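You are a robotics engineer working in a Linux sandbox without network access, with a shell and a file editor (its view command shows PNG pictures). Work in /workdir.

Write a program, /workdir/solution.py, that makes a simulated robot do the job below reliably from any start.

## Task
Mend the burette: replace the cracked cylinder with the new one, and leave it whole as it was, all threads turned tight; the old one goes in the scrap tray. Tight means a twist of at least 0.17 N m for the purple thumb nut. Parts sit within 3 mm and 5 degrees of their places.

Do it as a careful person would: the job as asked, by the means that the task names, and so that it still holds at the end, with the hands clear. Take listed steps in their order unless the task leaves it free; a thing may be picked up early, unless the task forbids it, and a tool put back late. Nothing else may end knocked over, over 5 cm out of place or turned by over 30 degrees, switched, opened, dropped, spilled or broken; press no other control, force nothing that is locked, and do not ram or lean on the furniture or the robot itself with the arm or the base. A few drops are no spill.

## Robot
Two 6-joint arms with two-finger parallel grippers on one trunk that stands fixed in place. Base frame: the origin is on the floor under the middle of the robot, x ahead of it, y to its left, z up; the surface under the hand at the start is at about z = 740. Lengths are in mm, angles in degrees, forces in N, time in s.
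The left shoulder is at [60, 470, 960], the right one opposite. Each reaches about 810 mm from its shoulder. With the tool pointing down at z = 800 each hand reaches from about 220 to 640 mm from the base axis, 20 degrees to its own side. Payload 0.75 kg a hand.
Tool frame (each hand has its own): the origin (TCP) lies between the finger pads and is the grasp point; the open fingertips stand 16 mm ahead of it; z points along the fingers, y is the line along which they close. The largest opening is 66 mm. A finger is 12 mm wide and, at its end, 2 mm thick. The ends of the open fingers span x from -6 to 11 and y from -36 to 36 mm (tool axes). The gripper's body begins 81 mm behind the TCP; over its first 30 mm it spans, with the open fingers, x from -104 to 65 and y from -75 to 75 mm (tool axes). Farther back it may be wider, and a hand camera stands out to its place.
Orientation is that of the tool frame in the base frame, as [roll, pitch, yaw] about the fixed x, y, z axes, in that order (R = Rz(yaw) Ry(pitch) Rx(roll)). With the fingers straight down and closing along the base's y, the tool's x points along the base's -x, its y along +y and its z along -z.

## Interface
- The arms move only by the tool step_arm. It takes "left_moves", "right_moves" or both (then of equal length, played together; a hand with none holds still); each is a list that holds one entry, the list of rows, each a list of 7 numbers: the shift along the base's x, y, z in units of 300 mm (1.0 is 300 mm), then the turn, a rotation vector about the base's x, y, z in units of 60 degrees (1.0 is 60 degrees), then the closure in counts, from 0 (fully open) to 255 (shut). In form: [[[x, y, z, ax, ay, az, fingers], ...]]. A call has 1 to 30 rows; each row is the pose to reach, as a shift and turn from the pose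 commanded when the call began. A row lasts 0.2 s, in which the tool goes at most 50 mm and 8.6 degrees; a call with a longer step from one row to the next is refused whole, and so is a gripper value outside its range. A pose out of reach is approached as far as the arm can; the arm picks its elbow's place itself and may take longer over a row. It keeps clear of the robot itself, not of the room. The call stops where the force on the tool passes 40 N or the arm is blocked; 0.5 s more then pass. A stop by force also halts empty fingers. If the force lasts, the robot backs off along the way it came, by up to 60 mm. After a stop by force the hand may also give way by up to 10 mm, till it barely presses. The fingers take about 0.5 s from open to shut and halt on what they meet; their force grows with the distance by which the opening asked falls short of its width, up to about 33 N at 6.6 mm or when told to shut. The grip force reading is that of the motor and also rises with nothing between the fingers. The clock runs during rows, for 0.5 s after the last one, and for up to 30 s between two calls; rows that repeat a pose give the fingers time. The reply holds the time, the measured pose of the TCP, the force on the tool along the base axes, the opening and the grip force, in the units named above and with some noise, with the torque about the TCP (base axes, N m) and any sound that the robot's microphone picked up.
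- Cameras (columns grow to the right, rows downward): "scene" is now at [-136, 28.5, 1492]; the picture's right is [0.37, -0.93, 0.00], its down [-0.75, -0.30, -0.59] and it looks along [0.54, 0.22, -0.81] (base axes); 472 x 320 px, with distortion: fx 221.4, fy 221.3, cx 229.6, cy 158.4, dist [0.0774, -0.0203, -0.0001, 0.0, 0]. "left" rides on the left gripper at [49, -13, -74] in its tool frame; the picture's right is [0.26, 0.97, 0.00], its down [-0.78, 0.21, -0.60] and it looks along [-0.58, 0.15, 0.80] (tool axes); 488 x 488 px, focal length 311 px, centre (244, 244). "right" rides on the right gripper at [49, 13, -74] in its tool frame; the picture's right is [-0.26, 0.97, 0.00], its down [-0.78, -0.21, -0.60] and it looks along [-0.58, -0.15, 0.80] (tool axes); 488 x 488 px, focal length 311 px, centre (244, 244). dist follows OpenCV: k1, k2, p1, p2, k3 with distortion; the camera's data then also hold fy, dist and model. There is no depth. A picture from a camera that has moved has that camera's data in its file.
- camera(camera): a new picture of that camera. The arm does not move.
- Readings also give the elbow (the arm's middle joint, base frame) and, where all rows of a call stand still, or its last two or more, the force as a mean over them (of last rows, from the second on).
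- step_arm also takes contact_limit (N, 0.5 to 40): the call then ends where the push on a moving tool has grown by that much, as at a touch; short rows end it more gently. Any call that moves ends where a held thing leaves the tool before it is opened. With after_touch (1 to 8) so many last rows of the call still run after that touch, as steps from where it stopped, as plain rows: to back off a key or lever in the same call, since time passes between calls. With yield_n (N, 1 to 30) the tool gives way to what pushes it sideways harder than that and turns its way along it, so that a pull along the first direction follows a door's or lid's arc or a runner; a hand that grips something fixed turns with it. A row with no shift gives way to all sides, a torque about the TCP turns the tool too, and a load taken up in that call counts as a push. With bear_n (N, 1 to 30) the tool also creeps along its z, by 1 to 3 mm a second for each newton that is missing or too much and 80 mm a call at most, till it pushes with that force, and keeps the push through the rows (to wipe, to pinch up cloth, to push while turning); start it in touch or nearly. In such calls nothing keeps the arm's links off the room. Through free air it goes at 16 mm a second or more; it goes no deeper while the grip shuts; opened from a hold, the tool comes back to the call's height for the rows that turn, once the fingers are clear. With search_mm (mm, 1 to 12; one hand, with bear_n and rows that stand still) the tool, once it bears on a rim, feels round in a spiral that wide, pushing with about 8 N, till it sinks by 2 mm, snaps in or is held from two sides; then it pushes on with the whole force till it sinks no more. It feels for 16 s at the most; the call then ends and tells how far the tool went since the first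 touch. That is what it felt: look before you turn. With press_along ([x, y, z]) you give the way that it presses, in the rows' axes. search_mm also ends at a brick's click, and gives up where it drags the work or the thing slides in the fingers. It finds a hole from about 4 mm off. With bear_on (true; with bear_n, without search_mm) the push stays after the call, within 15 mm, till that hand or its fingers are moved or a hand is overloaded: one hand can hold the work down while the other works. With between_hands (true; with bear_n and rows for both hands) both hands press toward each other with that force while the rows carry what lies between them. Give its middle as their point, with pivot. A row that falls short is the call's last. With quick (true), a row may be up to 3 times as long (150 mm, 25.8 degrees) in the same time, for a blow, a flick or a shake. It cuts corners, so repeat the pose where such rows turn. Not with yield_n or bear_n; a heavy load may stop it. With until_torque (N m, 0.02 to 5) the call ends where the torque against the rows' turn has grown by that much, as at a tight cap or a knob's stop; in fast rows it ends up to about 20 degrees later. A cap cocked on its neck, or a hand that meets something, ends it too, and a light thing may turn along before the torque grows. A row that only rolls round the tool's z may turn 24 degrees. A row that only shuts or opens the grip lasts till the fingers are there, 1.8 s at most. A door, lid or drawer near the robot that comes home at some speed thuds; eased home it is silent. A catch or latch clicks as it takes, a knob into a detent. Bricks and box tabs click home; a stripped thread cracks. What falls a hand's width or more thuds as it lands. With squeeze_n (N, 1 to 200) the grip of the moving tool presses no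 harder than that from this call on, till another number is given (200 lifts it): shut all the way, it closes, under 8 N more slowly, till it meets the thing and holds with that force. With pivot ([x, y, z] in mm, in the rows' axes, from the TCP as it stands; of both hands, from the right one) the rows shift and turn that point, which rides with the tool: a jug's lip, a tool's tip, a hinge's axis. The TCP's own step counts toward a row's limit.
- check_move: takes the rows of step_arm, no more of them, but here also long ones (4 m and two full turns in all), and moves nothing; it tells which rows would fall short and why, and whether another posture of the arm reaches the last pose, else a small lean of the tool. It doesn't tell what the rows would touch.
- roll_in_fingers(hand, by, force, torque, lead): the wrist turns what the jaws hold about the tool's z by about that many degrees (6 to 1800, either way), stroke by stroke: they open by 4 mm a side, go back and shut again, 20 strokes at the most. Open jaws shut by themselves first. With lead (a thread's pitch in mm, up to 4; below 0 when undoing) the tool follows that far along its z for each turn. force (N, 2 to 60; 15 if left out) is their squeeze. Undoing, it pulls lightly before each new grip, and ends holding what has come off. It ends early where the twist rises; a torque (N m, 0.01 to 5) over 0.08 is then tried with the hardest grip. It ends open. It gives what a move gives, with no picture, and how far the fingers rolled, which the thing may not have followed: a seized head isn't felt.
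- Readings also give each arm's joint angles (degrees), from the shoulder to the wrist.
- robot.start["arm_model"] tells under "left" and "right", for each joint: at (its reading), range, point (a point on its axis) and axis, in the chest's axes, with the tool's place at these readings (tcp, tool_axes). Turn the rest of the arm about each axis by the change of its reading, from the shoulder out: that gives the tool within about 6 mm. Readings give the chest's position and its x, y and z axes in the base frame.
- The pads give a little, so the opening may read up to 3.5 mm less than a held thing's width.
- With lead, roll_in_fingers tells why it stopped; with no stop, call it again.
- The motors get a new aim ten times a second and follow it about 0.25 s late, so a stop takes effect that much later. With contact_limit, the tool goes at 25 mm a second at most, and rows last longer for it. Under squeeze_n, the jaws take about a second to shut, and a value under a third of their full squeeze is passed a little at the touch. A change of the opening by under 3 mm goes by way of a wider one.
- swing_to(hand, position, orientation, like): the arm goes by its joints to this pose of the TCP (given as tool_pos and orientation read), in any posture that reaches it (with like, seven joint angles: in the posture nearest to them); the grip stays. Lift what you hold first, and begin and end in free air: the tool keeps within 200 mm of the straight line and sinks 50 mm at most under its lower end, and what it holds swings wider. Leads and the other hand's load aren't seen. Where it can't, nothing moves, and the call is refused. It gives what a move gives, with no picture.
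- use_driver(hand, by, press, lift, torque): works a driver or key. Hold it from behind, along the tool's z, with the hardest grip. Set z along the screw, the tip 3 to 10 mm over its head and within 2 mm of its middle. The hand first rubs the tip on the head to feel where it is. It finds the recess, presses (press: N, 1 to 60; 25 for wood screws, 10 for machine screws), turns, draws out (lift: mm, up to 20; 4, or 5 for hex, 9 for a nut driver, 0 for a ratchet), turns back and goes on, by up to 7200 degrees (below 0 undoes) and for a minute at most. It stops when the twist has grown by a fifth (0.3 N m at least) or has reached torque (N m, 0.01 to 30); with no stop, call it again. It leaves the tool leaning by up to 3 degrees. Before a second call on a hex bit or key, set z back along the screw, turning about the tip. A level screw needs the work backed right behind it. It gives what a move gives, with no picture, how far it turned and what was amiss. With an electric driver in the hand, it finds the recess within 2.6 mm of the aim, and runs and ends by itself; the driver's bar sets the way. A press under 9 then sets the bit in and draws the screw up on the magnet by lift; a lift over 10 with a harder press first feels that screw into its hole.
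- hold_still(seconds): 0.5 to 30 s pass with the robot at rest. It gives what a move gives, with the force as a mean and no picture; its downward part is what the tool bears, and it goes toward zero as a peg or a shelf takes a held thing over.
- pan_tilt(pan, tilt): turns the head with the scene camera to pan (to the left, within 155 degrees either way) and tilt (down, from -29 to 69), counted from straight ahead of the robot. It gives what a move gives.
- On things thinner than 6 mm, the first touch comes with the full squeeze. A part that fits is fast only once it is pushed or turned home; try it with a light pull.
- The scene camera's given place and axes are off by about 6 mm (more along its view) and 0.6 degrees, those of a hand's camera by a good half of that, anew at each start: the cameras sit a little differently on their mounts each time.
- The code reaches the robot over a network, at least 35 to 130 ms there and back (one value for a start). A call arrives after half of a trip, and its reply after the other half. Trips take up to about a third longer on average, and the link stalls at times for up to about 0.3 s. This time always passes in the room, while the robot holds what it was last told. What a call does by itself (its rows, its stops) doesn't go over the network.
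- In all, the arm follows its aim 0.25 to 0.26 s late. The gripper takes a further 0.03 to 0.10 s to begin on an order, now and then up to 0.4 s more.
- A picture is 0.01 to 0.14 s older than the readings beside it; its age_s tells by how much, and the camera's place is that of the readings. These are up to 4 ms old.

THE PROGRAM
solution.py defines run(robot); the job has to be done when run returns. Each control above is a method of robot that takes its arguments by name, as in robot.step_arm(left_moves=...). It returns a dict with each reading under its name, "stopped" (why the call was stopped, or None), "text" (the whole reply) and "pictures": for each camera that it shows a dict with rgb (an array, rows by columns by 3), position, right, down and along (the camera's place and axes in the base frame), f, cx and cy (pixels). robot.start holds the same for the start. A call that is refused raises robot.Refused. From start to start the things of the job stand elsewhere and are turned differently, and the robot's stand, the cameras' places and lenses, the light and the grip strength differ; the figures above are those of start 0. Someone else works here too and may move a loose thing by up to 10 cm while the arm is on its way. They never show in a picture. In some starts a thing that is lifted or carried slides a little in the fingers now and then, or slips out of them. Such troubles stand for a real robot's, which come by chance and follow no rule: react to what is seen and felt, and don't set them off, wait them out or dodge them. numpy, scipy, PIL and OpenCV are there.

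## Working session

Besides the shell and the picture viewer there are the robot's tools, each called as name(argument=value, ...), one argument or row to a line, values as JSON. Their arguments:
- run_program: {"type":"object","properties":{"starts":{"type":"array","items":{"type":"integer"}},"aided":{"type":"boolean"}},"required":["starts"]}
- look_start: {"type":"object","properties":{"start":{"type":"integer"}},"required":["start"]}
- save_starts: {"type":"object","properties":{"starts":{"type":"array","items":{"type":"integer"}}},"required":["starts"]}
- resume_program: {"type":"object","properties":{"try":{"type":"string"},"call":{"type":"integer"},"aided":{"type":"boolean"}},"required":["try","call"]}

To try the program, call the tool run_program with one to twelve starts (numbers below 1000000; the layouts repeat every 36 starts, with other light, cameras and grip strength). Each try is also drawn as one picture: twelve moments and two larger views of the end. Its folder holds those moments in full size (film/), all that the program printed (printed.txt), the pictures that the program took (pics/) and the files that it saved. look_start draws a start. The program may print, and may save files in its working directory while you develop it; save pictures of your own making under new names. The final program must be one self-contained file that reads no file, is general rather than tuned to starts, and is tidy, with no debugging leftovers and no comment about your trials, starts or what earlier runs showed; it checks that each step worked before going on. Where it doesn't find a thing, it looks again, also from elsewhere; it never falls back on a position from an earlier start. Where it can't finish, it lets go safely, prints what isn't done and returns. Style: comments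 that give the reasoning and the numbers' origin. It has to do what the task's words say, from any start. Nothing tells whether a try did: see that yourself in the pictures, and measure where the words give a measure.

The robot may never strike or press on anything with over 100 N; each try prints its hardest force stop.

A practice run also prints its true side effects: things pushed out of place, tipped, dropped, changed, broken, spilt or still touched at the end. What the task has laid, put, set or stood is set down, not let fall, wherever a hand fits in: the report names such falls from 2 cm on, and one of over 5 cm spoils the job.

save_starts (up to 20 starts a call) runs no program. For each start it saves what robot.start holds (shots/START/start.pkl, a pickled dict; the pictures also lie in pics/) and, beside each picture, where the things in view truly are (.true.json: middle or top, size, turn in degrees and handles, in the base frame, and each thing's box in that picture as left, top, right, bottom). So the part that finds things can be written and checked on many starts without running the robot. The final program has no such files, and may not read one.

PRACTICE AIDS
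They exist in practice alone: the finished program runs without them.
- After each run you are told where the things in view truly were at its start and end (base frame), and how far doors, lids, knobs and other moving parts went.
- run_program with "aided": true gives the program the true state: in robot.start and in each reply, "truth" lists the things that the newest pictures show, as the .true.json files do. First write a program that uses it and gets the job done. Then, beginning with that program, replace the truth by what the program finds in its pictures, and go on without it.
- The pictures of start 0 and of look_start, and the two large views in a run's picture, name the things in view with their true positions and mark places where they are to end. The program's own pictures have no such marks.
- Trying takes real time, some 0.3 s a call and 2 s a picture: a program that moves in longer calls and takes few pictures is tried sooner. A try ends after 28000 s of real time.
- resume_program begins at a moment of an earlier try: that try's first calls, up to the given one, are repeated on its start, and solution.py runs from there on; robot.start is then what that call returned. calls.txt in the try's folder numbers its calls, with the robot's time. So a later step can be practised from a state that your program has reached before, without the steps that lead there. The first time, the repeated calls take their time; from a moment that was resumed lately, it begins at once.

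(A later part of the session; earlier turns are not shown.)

run_program(
  starts=[8000,8003,8005,8008,8011,8014,8017,8020,8023,8026,8029,8030],
)

```text
start 8000: the program ran to its end; ended at 678 s after 395 calls; force stops 0; side effects: none; picture: runs/058_start8000/film.png
truly, at the start (base frame, mm): new cylinder middle [487.0, 274.0, 770.0], turned 83.0 degrees; valve head middle [450.0, 170.0, 841.0], turned -90.0 degrees; purple thumb nut middle [450.0, 214.0, 850.0], turned -90.0 degrees; purple thumb nut middle [450.0, 126.0, 850.0], turned -90.0 degrees; cracked cylinder middle [450.0, 170.0, 798.0], turned -90.0 degrees; scrap top [425.0, -13.0, 744.0], turned 12.0 degrees; scrap tray middle [425.0, -13.0, 754.0], turned 12.0 degrees
truly, at the end (base frame, mm): new cylinder middle [450.0, 170.0, 798.0], turned -91.0 degrees; valve head middle [450.0, 169.0, 841.0], turned -91.0 degrees; purple thumb nut middle [450.0, 214.0, 850.0], turned 78.0 degrees; purple thumb nut middle [450.0, 126.0, 850.0], turned 89.0 degrees; cracked cylinder middle [425.0, -14.0, 774.0], turned -48.0 degrees; scrap top [425.0, -13.0, 744.0], turned 12.0 degrees; folded purple works t-shirt middle [457.0, 655.0, 769.0], turned -89.0 degrees; folded purple works t-shirt middle [452.0, 657.0, 749.0], turned -91.0 degrees
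The burette is mended.

start 8003: the program ran to its end; ended at 705 s after 451 calls; force stops 0; side effects: none; picture: runs/058_start8003/film.png
truly, at the start (base frame, mm): new cylinder middle [597.0, 154.0, 770.0], turned 170.0 degrees; valve head middle [500.0, 120.0, 841.0], turned -90.0 degrees; purple thumb nut middle [500.0, 164.0, 850.0], turned -90.0 degrees; purple thumb nut middle [500.0, 76.0, 850.0], turned -90.0 degrees; cracked cylinder middle [500.0, 120.0, 798.0], turned -90.0 degrees; scrap top [596.0, -113.0, 744.0], turned 84.0 degrees; scrap tray middle [596.0, -113.0, 754.0], turned 84.0 degrees
truly, at the end (base frame, mm): new cylinder middle [500.0, 120.0, 798.0], turned -90.0 degrees; valve head middle [500.0, 120.0, 841.0], turned -91.0 degrees; purple thumb nut middle [500.0, 164.0, 850.0], turned 75.0 degrees; purple thumb nut middle [500.0, 76.0, 850.0], turned 120.0 degrees; cracked cylinder middle [595.0, -113.0, 774.0], turned -135.0 degrees; scrap top [596.0, -113.0, 744.0], turned 84.0 degrees; folded purple works t-shirt middle [507.0, 605.0, 769.0], turned -89.0 degrees; folded purple works t-shirt middle [502.0, 607.0, 749.0], turned -91.0 degrees
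The burette is mended.

start 8005: the program ran to its end; ended at 697 s after 418 calls; force stops 0; side effects: none; picture: runs/058_start8005/film.png
truly, at the start (base frame, mm): new cylinder middle [435.0, 292.0, 770.0], turned 89.0 degrees; valve head middle [450.0, 170.0, 841.0], turned -90.0 degrees; purple thumb nut middle [450.0, 214.0, 850.0], turned -90.0 degrees; purple thumb nut middle [450.0, 126.0, 850.0], turned -90.0 degrees; cracked cylinder middle [450.0, 170.0, 798.0], turned -90.0 degrees; scrap top [350.0, -10.0, 744.0], turned -90.0 degrees; scrap tray middle [350.0, -10.0, 754.0], turned -90.0 degrees; folded purple works t-shirt middle [457.0, 655.0, 769.0], turned -89.0 degrees; folded purple works t-shirt middle [452.0, 657.0, 749.0], turned -91.0 degrees; burette leaflet middle [685.0, 198.0, 873.0], turned -82.0 degrees
truly, at the end (base frame, mm): new cylinder middle [450.0, 169.0, 798.0], turned -89.0 degrees; valve head middle [450.0, 170.0, 841.0], turned -90.0 degrees; purple thumb nut middle [450.0, 214.0, 850.0], turned 91.0 degrees; purple thumb nut middle [450.0, 126.0, 850.0], turned 85.0 degrees; cracked cylinder middle [350.0, -12.0, 774.0], turned -76.0 degrees; scrap top [350.0, -10.0, 744.0], turned -90.0 degrees; folded purple works t-shirt middle [457.0, 655.0, 769.0], turned -89.0 degrees; folded purple works t-shirt middle [452.0, 657.0, 749.0], turned -91.0 degrees
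The burette is mended.

start 8008: the program ran to its end; ended at 736 s after 433 calls; force stops 0; side effects: none; picture: runs/058_start8008/film.png
truly, at the start (base frame, mm): new cylinder middle [431.0, -48.0, 770.0], turned 137.0 degrees; valve head middle [450.0, 70.0, 841.0], turned -90.0 degrees; purple thumb nut middle [450.0, 114.0, 850.0], turned -90.0 degrees; purple thumb nut middle [450.0, 26.0, 850.0], turned -90.0 degrees; cracked cylinder middle [450.0, 70.0, 798.0], turned -90.0 degrees; scrap top [529.0, -112.0, 744.0], turned -97.0 degrees; scrap tray middle [529.0, -112.0, 754.0], turned -97.0 degrees; folded purple works t-shirt middle [457.0, 555.0, 769.0], turned -89.0 degrees; burette leaflet middle [749.0, 91.0, 873.0], turned -98.0 degrees; folded purple works t-shirt middle [452.0, 557.0, 749.0], turned -91.0 degrees
truly, at the end (base frame, mm): new cylinder middle [450.0, 70.0, 798.0], turned -91.0 degrees; valve head middle [450.0, 70.0, 841.0], turned -91.0 degrees; purple thumb nut middle [450.0, 114.0, 850.0], turned 96.0 degrees; purple thumb nut middle [450.0, 26.0, 850.0], turned 81.0 degrees; cracked cylinder middle [530.0, -112.0, 774.0], turned -120.0 degrees; scrap top [529.0, -112.0, 744.0], turned -97.0 degrees; folded purple works t-shirt middle [457.0, 555.0, 769.0], turned -89.0 degrees; folded purple works t-shirt middle [452.0, 557.0, 749.0], turned -91.0 degrees
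The burette is mended.

start 8011: the program ran to its end; ended at 730 s after 451 calls; force stops 0; side effects: none; picture: runs/058_start8011/film.png
truly, at the start (base frame, mm): new cylinder middle [478.0, -234.0, 770.0], turned 153.0 degrees; valve head middle [450.0, 20.0, 841.0], turned -90.0 degrees; purple thumb nut middle [450.0, 64.0, 850.0], turned -90.0 degrees; purple thumb nut middle [450.0, -24.0, 850.0], turned -90.0 degrees; cracked cylinder middle [450.0, 20.0, 798.0], turned -90.0 degrees; scrap top [480.0, -134.0, 744.0], turned 71.0 degrees; scrap tray middle [480.0, -134.0, 754.0], turned 71.0 degrees
truly, at the end (base frame, mm): new cylinder middle [450.0, 20.0, 798.0], turned -93.0 degrees; valve head middle [450.0, 20.0, 841.0], turned -90.0 degrees; purple thumb nut middle [450.0, 64.0, 850.0], turned 100.0 degrees; purple thumb nut middle [450.0, -24.0, 850.0], turned 27.0 degrees; cracked cylinder middle [482.0, -134.0, 774.0], turned -136.0 degrees; scrap top [480.0, -134.0, 744.0], turned 71.0 degrees; folded purple works t-shirt middle [457.0, 505.0, 769.0], turned -89.0 degrees; folded purple works t-shirt middle [452.0, 507.0, 749.0], turned -91.0 degrees; scrap tray middle [480.0, -134.0, 754.0], turned 71.0 degrees
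Trying again: the right thumb nut is not where it was.
The burette is mended.

start 8014: the program ran to its end; ended at 745 s after 459 calls; force stops 0; side effects: none; picture: runs/058_start8014/film.png
truly, at the start (base frame, mm): new cylinder middle [557.0, 16.0, 770.0], turned 44.0 degrees; valve head middle [450.0, 120.0, 841.0], turned -90.0 degrees; purple thumb nut middle [450.0, 164.0, 850.0], turned -90.0 degrees; purple thumb nut middle [450.0, 76.0, 850.0], turned -90.0 degrees; cracked cylinder middle [450.0, 120.0, 798.0], turned -90.0 degrees; scrap top [350.0, -60.0, 744.0], turned -90.0 degrees; scrap tray middle [350.0, -60.0, 754.0], turned -90.0 degrees; folded purple works t-shirt middle [457.0, 605.0, 769.0], turned -89.0 degrees; folded purple works t-shirt middle [452.0, 607.0, 749.0], turned -91.0 degrees; burette leaflet middle [766.0, 99.0, 873.0], turned -99.0 degrees
truly, at the end (base frame, mm): new cylinder middle [450.0, 120.0, 798.0], turned -91.0 degrees; valve head middle [450.0, 119.0, 841.0], turned -90.0 degrees; purple thumb nut middle [450.0, 164.0, 850.0], turned 68.0 degrees; purple thumb nut middle [450.0, 76.0, 850.0], turned 75.0 degrees; cracked cylinder middle [350.0, -61.0, 774.0], turned -60.0 degrees; scrap top [350.0, -60.0, 744.0], turned -90.0 degrees; folded purple works t-shirt middle [457.0, 605.0, 769.0], turned -89.0 degrees; folded purple works t-shirt middle [452.0, 607.0, 749.0], turned -91.0 degrees
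Trying again: the left arm was stopped: stopped in row 9 (left hand): the held thing left the tool; the commanded pose is now the measured one.
The burette is mended.

start 8017: the program ran to its end; ended at 824 s after 514 calls; force stops 0; side effects: none; picture: runs/058_start8017/film.png
truly, at the start (base frame, mm): new cylinder middle [559.0, -136.0, 770.0], turned 12.0 degrees; valve head middle [450.0, 20.0, 841.0], turned -90.0 degrees; purple thumb nut middle [450.0, 64.0, 850.0], turned -90.0 degrees; purple thumb nut middle [450.0, -24.0, 850.0], turned -90.0 degrees; cracked cylinder middle [450.0, 20.0, 798.0], turned -90.0 degrees; scrap top [350.0, -160.0, 744.0], turned -90.0 degrees; scrap tray middle [350.0, -160.0, 754.0], turned -90.0 degrees; burette leaflet middle [740.0, -26.0, 873.0], turned -100.0 degrees
truly, at the end (base frame, mm): new cylinder middle [450.0, 20.0, 798.0], turned -90.0 degrees; valve head middle [450.0, 19.0, 841.0], turned -90.0 degrees; purple thumb nut middle [450.0, 64.0, 850.0], turned 74.0 degrees; purple thumb nut middle [450.0, -24.0, 850.0], turned 163.0 degrees; cracked cylinder middle [352.0, -159.0, 774.0], turned -120.0 degrees; scrap top [350.0, -160.0, 744.0], turned -90.0 degrees; folded purple works t-shirt middle [457.0, 505.0, 769.0], turned -89.0 degrees; folded purple works t-shirt middle [452.0, 507.0, 749.0], turned -91.0 degrees; scrap tray middle [350.0, -160.0, 754.0], turned -90.0 degrees
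The burette is mended.

start 8020: the program ran to its end; ended at 691 s after 424 calls; force stops 0; side effects: none; picture: runs/058_start8020/film.png
truly, at the start (base frame, mm): new cylinder middle [538.0, -3.0, 770.0], turned 117.0 degrees; valve head middle [450.0, 170.0, 841.0], turned -90.0 degrees; purple thumb nut middle [450.0, 214.0, 850.0], turned -90.0 degrees; purple thumb nut middle [450.0, 126.0, 850.0], turned -90.0 degrees; cracked cylinder middle [450.0, 170.0, 798.0], turned -90.0 degrees; scrap top [390.0, 11.0, 744.0], turned 90.0 degrees; scrap tray middle [390.0, 11.0, 754.0], turned 90.0 degrees
truly, at the end (base frame, mm): new cylinder middle [450.0, 170.0, 798.0], turned -89.0 degrees; valve head middle [450.0, 170.0, 841.0], turned -90.0 degrees; purple thumb nut middle [450.0, 214.0, 850.0], turned 94.0 degrees; purple thumb nut middle [450.0, 126.0, 850.0], turned 75.0 degrees; cracked cylinder middle [391.0, 9.0, 774.0], turned -16.0 degrees; scrap top [390.0, 11.0, 744.0], turned 90.0 degrees; folded purple works t-shirt middle [457.0, 655.0, 769.0], turned -89.0 degrees; folded purple works t-shirt middle [452.0, 657.0, 749.0], turned -91.0 degrees
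The burette is mended.

start 8023: the program ran to its end; ended at 736 s after 442 calls; force stops 0; side effects: none; picture: runs/058_start8023/film.png
truly, at the start (base frame, mm): new cylinder middle [489.0, -134.0, 770.0], turned 93.0 degrees; valve head middle [450.0, 120.0, 841.0], turned -90.0 degrees; purple thumb nut middle [450.0, 164.0, 850.0], turned -90.0 degrees; purple thumb nut middle [450.0, 76.0, 850.0], turned -90.0 degrees; cracked cylinder middle [450.0, 120.0, 798.0], turned -90.0 degrees; scrap top [415.0, -34.0, 744.0], turned 94.0 degrees; scrap tray middle [415.0, -34.0, 754.0], turned 94.0 degrees
truly, at the end (base frame, mm): valve head middle [450.0, 120.0, 841.0], turned -91.0 degrees; purple thumb nut middle [450.0, 164.0, 850.0], turned 90.0 degrees; purple thumb nut middle [450.0, 76.0, 850.0], turned 79.0 degrees; cracked cylinder middle [416.0, -35.0, 774.0], turned -42.0 degrees; scrap top [415.0, -34.0, 744.0], turned 94.0 degrees; folded purple works t-shirt middle [457.0, 605.0, 769.0], turned -89.0 degrees; folded purple works t-shirt middle [452.0, 607.0, 749.0], turned -91.0 degrees
The burette is mended.

start 8026: the program ran to its end; ended at 724 s after 447 calls; force stops 0; side effects: none; picture: runs/058_start8026/film.png
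truly, at the start (base frame, mm): new cylinder middle [521.0, -101.0, 770.0], turned -19.0 degrees; valve head middle [450.0, 120.0, 841.0], turned -90.0 degrees; purple thumb nut middle [450.0, 164.0, 850.0], turned -90.0 degrees; purple thumb nut middle [450.0, 76.0, 850.0], turned -90.0 degrees; cracked cylinder middle [450.0, 120.0, 798.0], turned -90.0 degrees; scrap top [404.0, -43.0, 744.0], turned 32.0 degrees; scrap tray middle [404.0, -43.0, 754.0], turned 32.0 degrees; burette leaflet middle [703.0, 57.0, 873.0], turned -84.0 degrees
truly, at the end (base frame, mm): new cylinder middle [450.0, 120.0, 798.0], turned -90.0 degrees; valve head middle [450.0, 120.0, 841.0], turned -91.0 degrees; purple thumb nut middle [450.0, 164.0, 850.0], turned 96.0 degrees; purple thumb nut middle [450.0, 76.0, 850.0], turned 87.0 degrees; cracked cylinder middle [404.0, -45.0, 774.0], turned -57.0 degrees; scrap top [404.0, -43.0, 744.0], turned 32.0 degrees; folded purple works t-shirt middle [457.0, 605.0, 769.0], turned -89.0 degrees; folded purple works t-shirt middle [452.0, 607.0, 749.0], turned -91.0 degrees
The burette is mended.

start 8029: the program ran to its end; ended at 745 s after 451 calls; force stops 0; side effects: none; picture: runs/058_start8029/film.png
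truly, at the start (base frame, mm): new cylinder middle [362.0, -96.0, 770.0], turned -20.0 degrees; valve head middle [450.0, 20.0, 841.0], turned -90.0 degrees; purple thumb nut middle [450.0, 64.0, 850.0], turned -90.0 degrees; purple thumb nut middle [450.0, -24.0, 850.0], turned -90.0 degrees; cracked cylinder middle [450.0, 20.0, 798.0], turned -90.0 degrees; scrap top [530.0, -177.0, 744.0], turned 166.0 degrees; scrap tray middle [530.0, -177.0, 754.0], turned 166.0 degrees
truly, at the end (base frame, mm): new cylinder middle [449.0, 20.0, 798.0], turned -89.0 degrees; valve head middle [450.0, 20.0, 841.0], turned -91.0 degrees; purple thumb nut middle [450.0, 64.0, 850.0], turned 91.0 degrees; purple thumb nut middle [450.0, -24.0, 850.0], turned 87.0 degrees; cracked cylinder middle [529.0, -177.0, 774.0], turned -134.0 degrees; scrap top [530.0, -177.0, 744.0], turned 166.0 degrees; folded purple works t-shirt middle [457.0, 505.0, 769.0], turned -89.0 degrees; folded purple works t-shirt middle [452.0, 507.0, 749.0], turned -91.0 degrees; scrap tray middle [530.0, -177.0, 754.0], turned 166.0 degrees
The burette is mended.

start 8030: the program ran to its end; ended at 633 s after 387 calls; force stops 0; side effects: none; picture: runs/058_start8030/film.png
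truly, at the start (base frame, mm): new cylinder middle [469.0, -82.0, 770.0], turned -156.0 degrees; valve head middle [500.0, 170.0, 841.0], turned -90.0 degrees; purple thumb nut middle [500.0, 214.0, 850.0], turned -90.0 degrees; purple thumb nut middle [500.0, 126.0, 850.0], turned -90.0 degrees; cracked cylinder middle [500.0, 170.0, 798.0], turned -90.0 degrees; scrap top [434.0, 20.0, 744.0], turned 158.0 degrees; scrap tray middle [434.0, 20.0, 754.0], turned 158.0 degrees
truly, at the end (base frame, mm): new cylinder middle [500.0, 170.0, 798.0], turned -91.0 degrees; valve head middle [500.0, 170.0, 841.0], turned -90.0 degrees; purple thumb nut middle [500.0, 214.0, 850.0], turned 93.0 degrees; purple thumb nut middle [500.0, 126.0, 850.0], turned 92.0 degrees; cracked cylinder middle [436.0, 18.0, 774.0], turned -67.0 degrees; scrap top [434.0, 20.0, 744.0], turned 158.0 degrees; folded purple works t-shirt middle [507.0, 655.0, 769.0], turned -89.0 degrees; folded purple works t-shirt middle [502.0, 657.0, 749.0], turned -91.0 degrees
The burette is mended.
```

```bash
cd /workdir; ls; cmp solution.py dev/solution_058.py && echo same; ls runs | tail -15; ls runs/058_start8023 runs/058_start8023/film; cat runs/058_start8023/printed.txt; echo ----; cat runs/058_start8014/printed.txt
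```

```text
dev
pics
runs
shots
solution.py
start0
same
057_start34
057_start6
057_start8
058_start8000
058_start8003
058_start8005
058_start8008
058_start8011
058_start8014
058_start8017
058_start8020
058_start8023
058_start8026
058_start8029
058_start8030
runs/058_start8023:
calls.txt
film
film.png
pics
printed.txt
solution.py

runs/058_start8023/film:
00_0s.png
01_22s.png
02_68s.png
03_98s.png
04_126s.png
05_180s.png
06_230s.png
07_327s.png
08_406s.png
09_505s.png
10_695s.png
11_736s.png
The burette is mended.
----
Trying again: the left arm was stopped: stopped in row 9 (left hand): the held thing left the tool; the commanded pose is now the measured one.
The burette is mended.
```

View /workdir/runs/058_start8023/film.png

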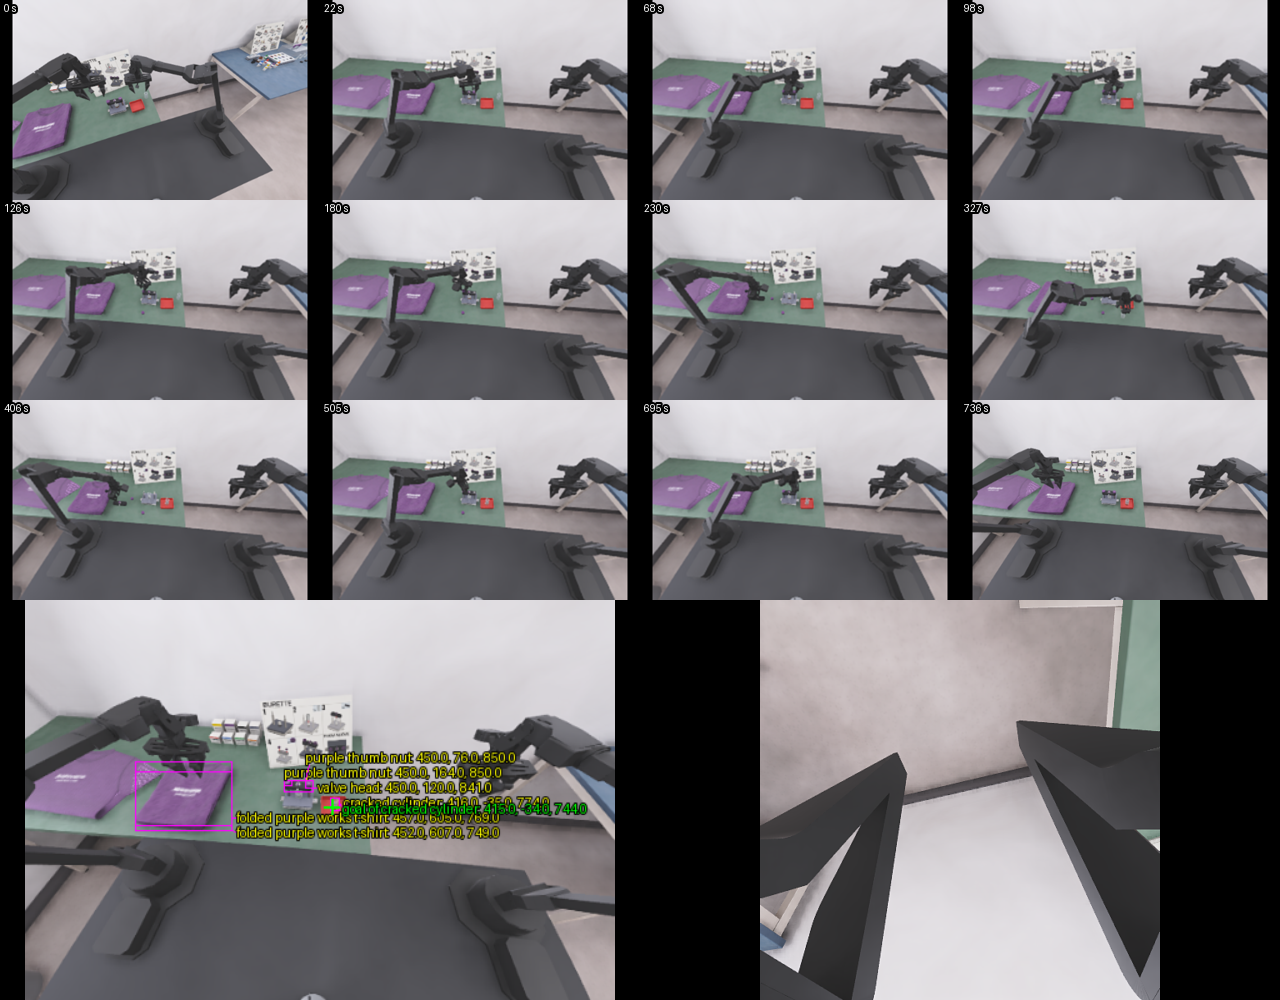

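View /workdir/runs/058_start8014/film.png

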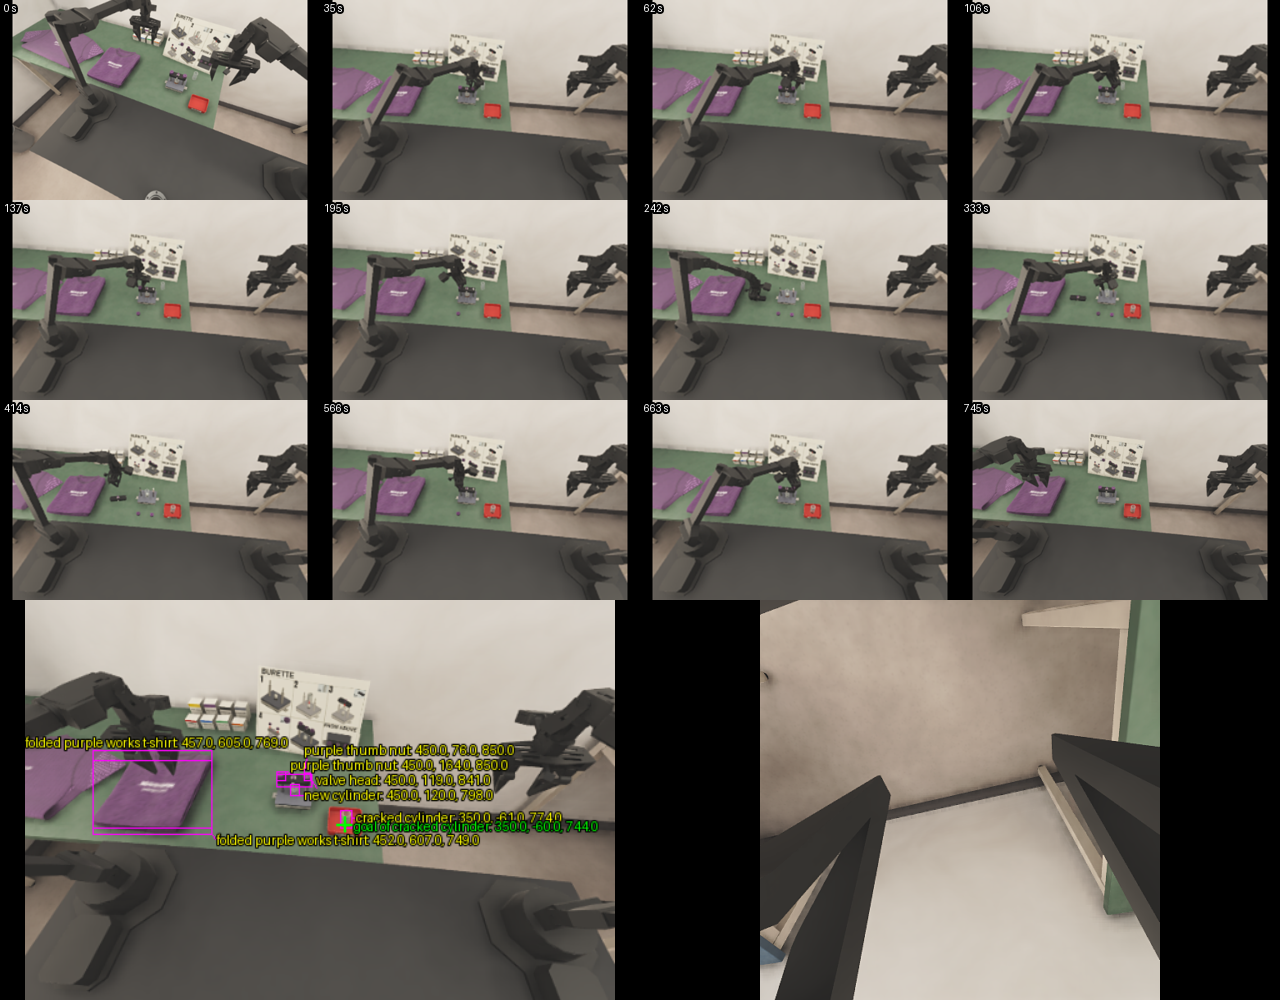

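```bash
cd /workdir; sed -n 1,420p solution.py
```

```text
"""Mend the burette: swap its cracked glass cylinder for the new one.

Both thumb nuts are undone and set aside with the valve head, the cracked cylinder is stood in the
scrap tray, the new one is slid over the piston with its scale to the front, and head and nuts go
back on, the nuts turned till the wrist feels them tight.

The parts have under a millimetre of play, while the arms' readings are off by several. So all is
done by sight: models of the parts are fitted to the edges in the hand cameras' pictures, and the
burette's base, which is screwed to the table, serves as the mark by which each arm learns its
errors. Every part is looked at before it is taken, in the fingers, and after it is set down; one
that has been moved or has slipped is searched for and taken again.
"""

import contextlib
import copy
import itertools

import cv2
import numpy as np
from numpy.linalg import inv, norm
from scipy.spatial.transform import Rotation


class Trouble(Exception):
    """A step did not work; the text says what was seen or felt."""


# ---------------------------------------------------------------------------------------------
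# Poses: 4 x 4 matrices, in mm and degrees
# ---------------------------------------------------------------------------------------------

def pose(position=(0, 0, 0), rotation=np.eye(3)):
    result = np.eye(4)
    result[:3, :3], result[:3, 3] = rotation, position
    return result


def shift(x=0, y=0, z=0):
    return pose((x, y, z))


def turn(axis, degrees):
    """A turn about "x", "y" or "z"."""
    i, j = {"x": (1, 2), "y": (2, 0), "z": (0, 1)}[axis]
    result = np.eye(4)
    result[i, i] = result[j, j] = np.cos(np.radians(degrees))
    result[j, i] = np.sin(np.radians(degrees))
    result[i, j] = -result[j, i]
    return result


def from_six(six):
    """The pose of a shift and a rotation vector."""
    return pose(six[:3], Rotation.from_rotvec(six[3:], degrees=True).as_matrix())


def to_six(frame):
    return np.r_[frame[:3, 3], Rotation.from_matrix(frame[:3, :3]).as_rotvec(degrees=True)]


def apply(frame, points):
    return np.asarray(points) @ frame[:3, :3].T + frame[:3, 3]


def between(start, end, part):
    return start @ from_six(part * to_six(inv(start) @ end))


def unit(vectors):
    return vectors / (norm(vectors, axis=-1, keepdims=True) + 1e-12)


def bearing(vector):
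    return np.degrees(np.arctan2(vector[1], vector[0]))


def wrap(degrees):
    return (degrees + 180) % 360 - 180


def tilt(frame):
    """The angle of a frame's z axis from straight up."""
    return np.degrees(np.arccos(np.clip(frame[2, 2], -1, 1)))


def is_tipping(frame):
    """Whether a round part in this pose is neither on an end nor on its side."""
    return 5 < tilt(frame) % 90 < 85


def raised(tool, height):
    """The tool's pose that much higher, without a shift across the fingers: they would catch what is between them."""
    way = (0, 0, 1) - tool[2, 1] * tool[:3, 1]
    return pose(height * way / way[2]) @ tool


def grid(*ranges):
    return np.stack(np.meshgrid(*ranges, indexing="ij"), -1).reshape(-1, len(ranges)).astype(float)


DOWN = turn("y", 180)  # fingers down, the hand camera on the robot's side of them


# ---------------------------------------------------------------------------------------------
# Shapes of the parts, measured in close pictures from several sides
# ---------------------------------------------------------------------------------------------

# Colours as View gives them (brightness, magenta, warmth; the bare table is 1, 0, 0), for a
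# solid's sides and for what faces up.
BARE = (1.0, 0.03, 0.0)
SLATE = ((0.6, 0.22, -0.04), (1.1, 0.45, -0.06))
BLACK = ((0.41, 0.13, -0.02), (0.54, 0.2, 0.02))
GRAPHITE = ((0.52, 0.2, 0.0), (0.6, 0.23, 0.0))
STEEL = ((0.66, 0.27, 0.0), (1.2, 0.42, 0.1))
WHITE = ((1.15, 0.35, 0.08), (1.5, 0.48, 0.1))
PURPLE = ((0.56, 0.7, -0.02), (1.03, 1.1, 0.0))
LEVER = ((0.7, 0.85, 0.0),) * 2
SHADE = ((0.3, 0.2, 0.0),) * 2
GLASS = ((1.22, 0.25, 0.04), (1.4, 0.35, 0.06))
BORE = (GLASS[0], GLASS[0])
CLEARNESS = 0.3  # the share of what lies behind that shows through a cylinder
ORANGE = ((0.82, 0.4, 0.75),) * 2
RED = ((0.9, 1.5, 1.1),) * 2

TABLE = 740.0         # the table top in the base frame; the heights below count from it
DECK = 28.0           # where the cylinder's foot sits on the burette
SEAT = 88.0           # the underside of the valve head
STUD_Y = 44.0         # the studs stand this far to either side of the piston
NUT_SEAT = 103.0      # the top of the valve head
THREAD = 6.0          # a nut comes free this much higher, at 1 mm a turn
STUD_TOP = 114.5
PISTON_TOP = 53.5
TRAY_FLOOR = 4.0
NUT_RADIUS, NUT_HEIGHT = 12.5, 15.0
TUBE_RADIUS, TUBE_HEIGHT = 15.0, 60.0


class Solid:
    """A convex body between two level polygons. Without colours it only hides other bodies."""

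    def __init__(self, lower, upper, low, high, colours, smooth=False):
        count = len(lower)
        lower, upper = np.c_[lower, np.full(count, low, float)], np.c_[upper, np.full(count, high, float)]
        this = np.arange(count)
        after = (this + 1) % count
        self.colours, self.corners = colours, np.vstack([lower, upper])
        self.middle = self.corners.mean(0)
        self.size = norm(self.corners - self.middle, axis=1).max()
        # Faces: the sides, then the bottom, then the top.
        normals = unit(np.vstack([np.cross(lower[after] - lower, upper - lower), (0, 0, 1), (0, 0, 1)]))
        on_face = np.vstack([lower, lower[0], upper[0]])
        self.normals = normals * np.sign(((on_face - self.middle) * normals).sum(1))[:, None]
        self.offsets = (self.normals * on_face).sum(1)
        self.edge_from = np.vstack([lower, upper, lower])
        self.edge_to = np.vstack([lower[after], upper[after], upper])
        self.edge_faces = np.c_[np.tile(this, 3), np.r_[[count] * count, [count + 1] * count, (this - 1) % count]]
        self.edge_sharp = np.r_[[True] * (2 * count), [not smooth] * count]

    def hit(self, origin, rays):
        """Which of the rays enter the body, how far along, and the normals of the faces there."""
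        toward = self.middle - origin
        near = np.flatnonzero((rays @ toward) ** 2 > (toward @ toward - self.size ** 2) * (rays ** 2 @ (1, 1, 1)))
        slope = self.normals @ rays[near].T + 1e-12
        reach = (self.offsets - self.normals @ origin)[:, None] / slope
        entries = np.where(slope < 0, reach, -np.inf)
        entry, leave = entries.max(0), np.where(slope > 0, reach, np.inf).min(0)
        meets = (0 < entry) & (entry < leave)
        return near[meets], entry[meets], self.normals[entries[:, meets].argmax(0)]

    def distance(self, points):
        """How far points lie outside the body; a little short of it beyond the corners."""
        return (points @ self.normals.T - self.offsets).max(-1)


def prism(outline, low, high, colours):
    return Solid(outline, outline, low, high, colours)


def block(half_x, half_y, low, high, colours, x=0, y=0):
    return prism(np.array([(1, 1), (-1, 1), (-1, -1), (1, -1)]) * (half_x, half_y) + (x, y), low, high, colours)


def rod(radius, low, high, colours, y=0, x=0, top_radius=None):
    angles = np.linspace(0, 2 * np.pi, 32 if radius > 8 else 16, endpoint=False)
    ring = np.c_[np.cos(angles), np.sin(angles)]
    return Solid(ring * radius + (x, y), ring * (top_radius or radius) + (x, y), low, high, colours, smooth=True)


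def corners(shape):
    return np.vstack([solid.corners for solid in shape])


def surface(solid):
    """Points on a solid's edges and underside, close enough that no stud gets between them."""
    rim = np.linspace(solid.edge_from, solid.edge_to, 8 if len(solid.corners) < 20 else 3)[:-1].reshape(-1, 3)
    return np.vstack([rim, rim[rim[:, 2] == rim[:, 2].min()] * (0.4, 0.8, 0)])


def moved(shape, frame):
    result = copy.deepcopy(shape)
    for solid in result:
        solid.normals = solid.normals @ frame[:3, :3].T
        solid.offsets = solid.offsets + solid.normals @ frame[:3, 3]
        for points in (solid.middle, solid.corners, solid.edge_from, solid.edge_to):
            points[:] = apply(frame, points)
    return result


def distance(points, bodies):
    """How far points lie from the nearest of some (shape, pose) pairs."""
    nearest = np.full(np.shape(points)[:-1], np.inf)
    for shape, frame in bodies:
        local = apply(inv(frame), points)
        for solid in shape:
            nearest = np.minimum(nearest, solid.distance(local))
    return nearest


# Each shape has its origin in the middle of its underside; the studs lie along y.
BASE_SHAPE = [block(55.9, 63, 20.7, 26.9, SLATE), block(54.7, 61.8, 5, 20.7, WHITE), block(11.8, 82, 0, 2.9, WHITE),
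              rod(10.3, 26.9, 38, BLACK), rod(10.7, 38, 51, WHITE), rod(10.7, 51, PISTON_TOP, WHITE, top_radius=8.2)]
for stud_y in (-STUD_Y, STUD_Y):
    BASE_SHAPE += [rod(6.4, 26.9, SEAT - 1, STEEL, stud_y), rod(3, SEAT - 1, NUT_SEAT, None, stud_y),
                   rod(3.1, NUT_SEAT, STUD_TOP, (WHITE[1],) * 2, stud_y)]
HEAD_OUTLINE = np.array([(18, 50.6), (12.6, 56), (-12.6, 56), (-18, 50.6)])
HEAD_SHAPE = [prism(np.vstack([HEAD_OUTLINE, -HEAD_OUTLINE]), 0, NUT_SEAT - SEAT, GRAPHITE),
              rod(9.1, 15, 19.4, (GRAPHITE[1], STEEL[1])), block(11.5, 3.2, 19.4, 26.2, LEVER),
              *(rod(3.5, 14, 15.01, SHADE, y) for y in (-STUD_Y, STUD_Y)),
              *moved([rod(4.1, -19.5, 19.5, WHITE)], shift(z=7.5) @ turn("y", 90))]
# In the valve head's shadow the table is about as dark as the head, and only the hue tells them apart.
SHADOW_SHAPE = [rod(120, -9, -8, ((0.68, 0.01, 0.0),) * 2)]
NUT_SHAPE = [rod(NUT_RADIUS, 4.1, NUT_HEIGHT, PURPLE), rod(7, 0, 4.1, PURPLE),
             rod(3.1, -0.01, NUT_HEIGHT + 0.01, SHADE)]
TUBE_SHAPE = [rod(TUBE_RADIUS, 0, TUBE_HEIGHT, GLASS), rod(11, -0.01, TUBE_HEIGHT + 0.01, BORE)]
CRACKED_SHAPE = [*TUBE_SHAPE, rod(TUBE_RADIUS + 0.1, 3, 13, ORANGE)]
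# The ink on a cylinder, as from and to (degrees from its front), height and thickness: ticks, then numerals.
SCALE = [*((-20 if tick % 2 else -31, -6, 13.7 + 6.6 * tick, 1) for tick in range(7)),
         (0, 10, 26.9, 4), (0, 22, 40.1, 4), (0, 22, 53.3, 4)]
WHOLE_SHAPE = [*BASE_SHAPE, *moved(HEAD_SHAPE, shift(z=SEAT)), *moved(NUT_SHAPE, shift(0, STUD_Y, NUT_SEAT)),
               *moved(NUT_SHAPE, shift(0, -STUD_Y, NUT_SEAT))]
TRAY_SHAPE = [block(52, 47, 0, TRAY_FLOOR, RED), *(block(1.5, 40, 0, 28, RED, x=x) for x in (-53.5, 53.5)),
              *(block(45, 1.5, 0, 28, RED, y=y) for y in (-48.5, 48.5)),
              *(rod(10, 0, 28, RED, y, x) for x, y in grid((-45, 45), (-40, 40)))]
# The leaflet leans back from its foot, which is its origin; the robot's own platform stands in the base frame.
LEAFLET_SHAPE = [Solid(*(np.array([(185, 215), (x, 215), (x, -215), (185, -215)]) for x in (0, 125)), 0, 265, None)]
PLATFORM = ([block(192, 600, TABLE, 832, None)], np.eye(4))


# ---------------------------------------------------------------------------------------------
# Seeing
# ---------------------------------------------------------------------------------------------

def likeness(seen, expected):
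    """How alike colours are, from 0 to 1. Brightness counts little: the hands cast shadows."""
    seen, expected = (np.concatenate([np.log(colour[..., :1] + 0.01), colour[..., 1:] / (colour[..., :1] + 0.01)], -1)
                      for colour in (np.asarray(seen), np.asarray(expected)))
    return np.exp(-0.5 * (((seen - expected) / ((0.4, 0.055, 0.1) + (0, 0.2, 0.25) * abs(expected))) ** 2).sum(-1))


class View:
    """A picture with the best guess of its camera's pose, and its colours relative to the table."""

    def __init__(self, picture, camera=None):
        if camera is None:
            axes = np.column_stack([picture["right"], picture["down"], picture["along"]])
            camera = pose(picture["position"], Rotation.from_matrix(axes).as_matrix())
        self.camera, self.focal = camera, picture["f"]
        self.centre = np.array([picture["cx"], picture["cy"]]) - 0.5
        self.bend = picture["dist"][:2] if "dist" in picture else (0, 0)
        rgb = cv2.GaussianBlur(np.asarray(picture["rgb"], np.float32), (0, 0), 0.8) + 1
        # The table is the only large green thing, so it takes out brightness and colour cast.
        green = (rgb[..., 0] * rgb[..., 2] < 0.84 * rgb[..., 1] ** 2) & (rgb[..., 1] > 60)
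        rgb /= np.median(rgb[green], 0) if green.sum() > 500 else np.array([118, 140, 124])
        red, green, blue = np.moveaxis(rgb, 2, 0)
        self.colour = np.dstack([rgb.mean(2), 2.5 * ((red + blue) / 2 - green), red - blue])
        self.open = np.zeros(red.shape, np.float32)  # 1 where neither frame nor finger is in the way
        self.open[4:-4, 4:-4] = 1

    def project(self, points, camera=None):
        local = apply(inv(self.camera if camera is None else camera), points)
        flat = local[..., :2] / np.maximum(local[..., 2:], 1)
        square = np.minimum((flat ** 2).sum(-1, keepdims=True), 3)
        return flat * (1 + self.bend[0] * square + self.bend[1] * square ** 2) * self.focal + self.centre

    def rays(self, pixels):
        flat = bent = (np.asarray(pixels) - self.centre) / self.focal
        for _ in range(4):
            square = (flat ** 2).sum(-1, keepdims=True)
            flat = bent / (1 + self.bend[0] * square + self.bend[1] * square ** 2)
        return np.c_[flat, np.ones(len(flat))] @ self.camera[:3, :3].T

    @staticmethod
    def sample(image, pixels):
        """Values between the pixels, 0 outside; OpenCV wants the places as a table under 32768 long."""
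        flat = np.clip(pixels, -99, 9999).reshape(-1, 2).astype(np.float32)
        table = np.pad(flat, ((0, 1024 - len(flat) % 1024), (0, 0))).reshape(-1, 1024, 2)
        values = cv2.remap(image, table, None, cv2.INTER_LINEAR)
        return values.reshape(table.size // 2, -1)[:len(flat)].reshape(pixels.shape[:-1] + image.shape[2:])

    def sees(self, pixels):
        return self.sample(self.open, pixels) > 0.99

    def trace(self, bodies, rays):
        """What each ray meets first among (shape, pose) pairs: how far off, and its colour."""
        nearest, colour = np.full(len(rays), np.inf), np.tile(BARE, (len(rays), 1))
        for shape, frame in bodies:
            origin, local = apply(inv(frame), self.camera[:3, 3]), rays @ frame[:3, :3]
            for solid in shape:
                hits, reach, normals = solid.hit(origin, local)
                first = reach < nearest[hits]
                nearest[hits[first]] = reach[first]
                faces_up = (normals[first] @ frame[2, :3] > 0.75).astype(int)
                colour[hits[first]] = np.array(solid.colours)[faces_up] if solid.colours else np.nan
        return nearest, colour

    def expect(self, bodies):
        """Note for each pixel how near the known bodies are, their colour or the table's, and how well that agrees."""
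        rows, columns = self.open.shape
        down, right = np.arange(1.5, rows, 4), np.arange(1.5, columns, 4)
        depth, colour = self.trace(bodies, self.rays(grid(down, right)[:, ::-1]))
        coarse = np.c_[np.minimum(depth, 9999), colour].reshape(len(down), -1, 4).astype(np.float32)
        fine = cv2.resize(coarse, (columns, rows), interpolation=cv2.INTER_NEAREST)
        explained = np.nan_to_num(likeness(self.colour, fine[..., 1:]), nan=0.5)
        self.known = np.dstack([self.open, fine[..., 0], explained]).astype(np.float32)
        self.backdrop = np.nan_to_num(fine[..., 1:] - BARE).astype(np.float32)

    def tint(self, shape, pixels):
        """What the known bodies behind these pixels add to a body's colours, which were measured on the bare table."""
        return self.sample(self.backdrop, pixels) * CLEARNESS * (shape[0].colours is GLASS)

    def match(self, shape, frame, shifts=((0, 0, 0),)):
        """For each shift of a body: how much better it explains its pixels than what is known, and its share in sight.

        Its colour must also end at its outline, or any large patch of that colour would do.
        """
        pixels = self.project(apply(frame, corners(shape)))
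        step = np.ptp(pixels, axis=0).max() / 14
        ranges = [np.arange(low - 2.5 * step, high + 3 * step, step) for low, high in zip(pixels.min(0), pixels.max(0))]
        rays = self.rays(grid(*ranges))
        depth, colour = self.trace([(shape, frame)], rays)
        inside = np.isfinite(depth + colour[:, 0])
        if inside.sum() < 10:
            return np.zeros(len(shifts)), np.zeros(len(shifts))
        grown = cv2.dilate(inside.reshape(len(ranges[0]), -1).astype(np.uint8), np.ones((5, 5))).ravel() > 0
        around = grown & np.isinf(depth)
        depth[~inside], colour[~inside] = depth[inside].mean(), np.median(colour[inside], 0)
        points = (self.camera[:3, 3] + rays * depth[:, None])[inside | around] + np.array(shifts)[:, None]
        colour, inside = colour[inside | around], inside[inside | around]
        pixels = self.project(points)
        free, known_depth, explained = np.moveaxis(self.sample(self.known, pixels), 2, 0)
        seen = (free > 0.99) & (apply(inv(self.camera), points)[..., 2] < known_depth + 5)
        gain = (likeness(self.sample(self.colour, pixels), colour + self.tint(shape, pixels)) - explained) * seen
        share = seen[:, inside].mean(1)
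        spill = np.maximum(gain[:, ~inside], 0).sum(1) / (seen[:, ~inside].sum(1) + 1)
        return gain[:, inside].mean(1) / np.maximum(share, 0.6) - spill, share

    def search(self, shape, rests, spots):
        """The likeliest few poses of a body in one of the rests (poses over the origin) on one of the spots."""
        found = []
        colours = np.array([colour for solid in shape if solid.colours for colour in solid.colours])
        for rest in rests:
            pixels = self.project(spots + apply(rest, shape[0].middle))
            free, _, explained = self.sample(self.known, pixels).T
            tinted = colours + self.tint(shape, pixels)[:, None]
            alike = likeness(self.sample(self.colour, pixels)[:, None], tinted).max(1)
            likely = spots[(free > 0.99) & (alike > explained + 0.1)]
            # A body looks much the same within a fifth of the camera's height, so one drawing serves such a patch.
            patches = np.round(likely * 5 / (self.camera[2, 3] - TABLE)) @ (1, 1e3, 1e6)
            for patch in (likely[patches == number] for number in np.unique(patches)):
                scores = self.match(shape, pose(patch.mean(0)) @ rest, patch - patch.mean(0))[0]
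                found.append((scores.max(), pose(patch[scores.argmax()]) @ rest))
        found.sort(key=lambda entry: -entry[0])
        return [frame for score, frame in found[:6] if score > 0.15]

    def outline(self, bodies, others=(), spacing=3.0):
        """Points on the bodies' visible edges, the way across each edge, and the colour step there."""
        origin, points, tangents = self.camera[:3, 3], [], []
        for shape, frame in bodies:
            for solid in (solid for solid in shape if solid.colours):
                facing = (solid.normals @ apply(inv(frame), origin) > solid.offsets)[solid.edge_faces].sum(1)
                shown = (facing == 1) | ((facing == 2) & solid.edge_sharp)
                start, end = apply(frame, solid.edge_from[shown]), apply(frame, solid.edge_to[shown])
                length = np.minimum(norm(self.project(end) - self.project(start), axis=1), 600)
                run = np.r_[0, np.cumsum(length)]
                at = np.arange(spacing / 2, run[-1], spacing)
                edge = np.searchsorted(run, at) - 1
                points.append(start[edge] + (end - start)[edge] * ((at - run[edge]) / length[edge])[:, None])
                tangents.append(unit(end - start)[edge])
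        points, tangents = np.vstack(points), np.vstack(tangents)
        pixels = self.project(points)
        across = unit(self.project(points + 0.1 * tangents) - pixels)[:, ::-1] * (-1, 1)
        # An edge is of use where both sides roughly keep their colour for 3 px, about twice the blur.
        everything = [*bodies, *others]
        sides = [self.trace(everything, self.rays(pixels + across * k))[1] for k in (-3, -0.6, 0.6, 3)]
        step = sides[2] - sides[1]
        change = np.maximum(norm(sides[1] - sides[0], axis=1), norm(sides[3] - sides[2], axis=1))
        unhidden = self.trace(everything, points - origin)[0] > 0.997
        keep = unhidden & (norm(step, axis=1) > np.maximum(0.12, 3.5 * change))
        return points[keep], across[keep], step[keep]

    def edges(self, pixels, across, step, reach):
        """Where a colour step like the expected one lies within reach (px), and a weight for each."""
        places = np.arange(-reach - 1.5, reach + 1.51, 0.5)
        line = pixels[:, None] + across[:, None] * places[:, None]
        along = across[:, None, ::-1] * (-1, 1)
        profile = sum(self.sample(self.colour, line + along * k) for k in (-1.5, 0, 1.5)) / 3
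        rise, places = ((profile[:, 4:] - profile[:, :-4]) * unit(step)[:, None]).sum(2), places[2:-2]
        before, here, after = rise[:, :-2], rise[:, 1:-1], rise[:, 2:]
        # Over 2 px a blurred edge rises by a third of its step; more than that is no better.
        full = norm(step, axis=1) / 3
        worth = np.minimum(here, full[:, None]) * (here >= before) * (here > after) * self.sees(line[:, 3:-3])
        best = np.arange(len(pixels)), (worth * np.exp(-0.5 * (places[1:-1] / reach) ** 2)).argmax(1)
        peak = 0.25 * (before[best] - after[best]) / np.minimum(before[best] - 2 * here[best] + after[best], -1e-6)
        weight = (worth[best] > np.maximum(0.35 * full, 0.025)) * np.minimum(here[best] / 0.12, 1)
        return pixels + across * (places[1:-1][best[1]] + np.clip(peak, -0.5, 0.5))[:, None], weight

    def best_shift(self, pixels, across, step, reach):
        """The shift in the picture (px) at which the edges agree best, and how well they do."""
        stride = max(1.5, reach / 16)
        blurred = cv2.GaussianBlur(self.colour, (0, 0), 0.6 * stride)
```

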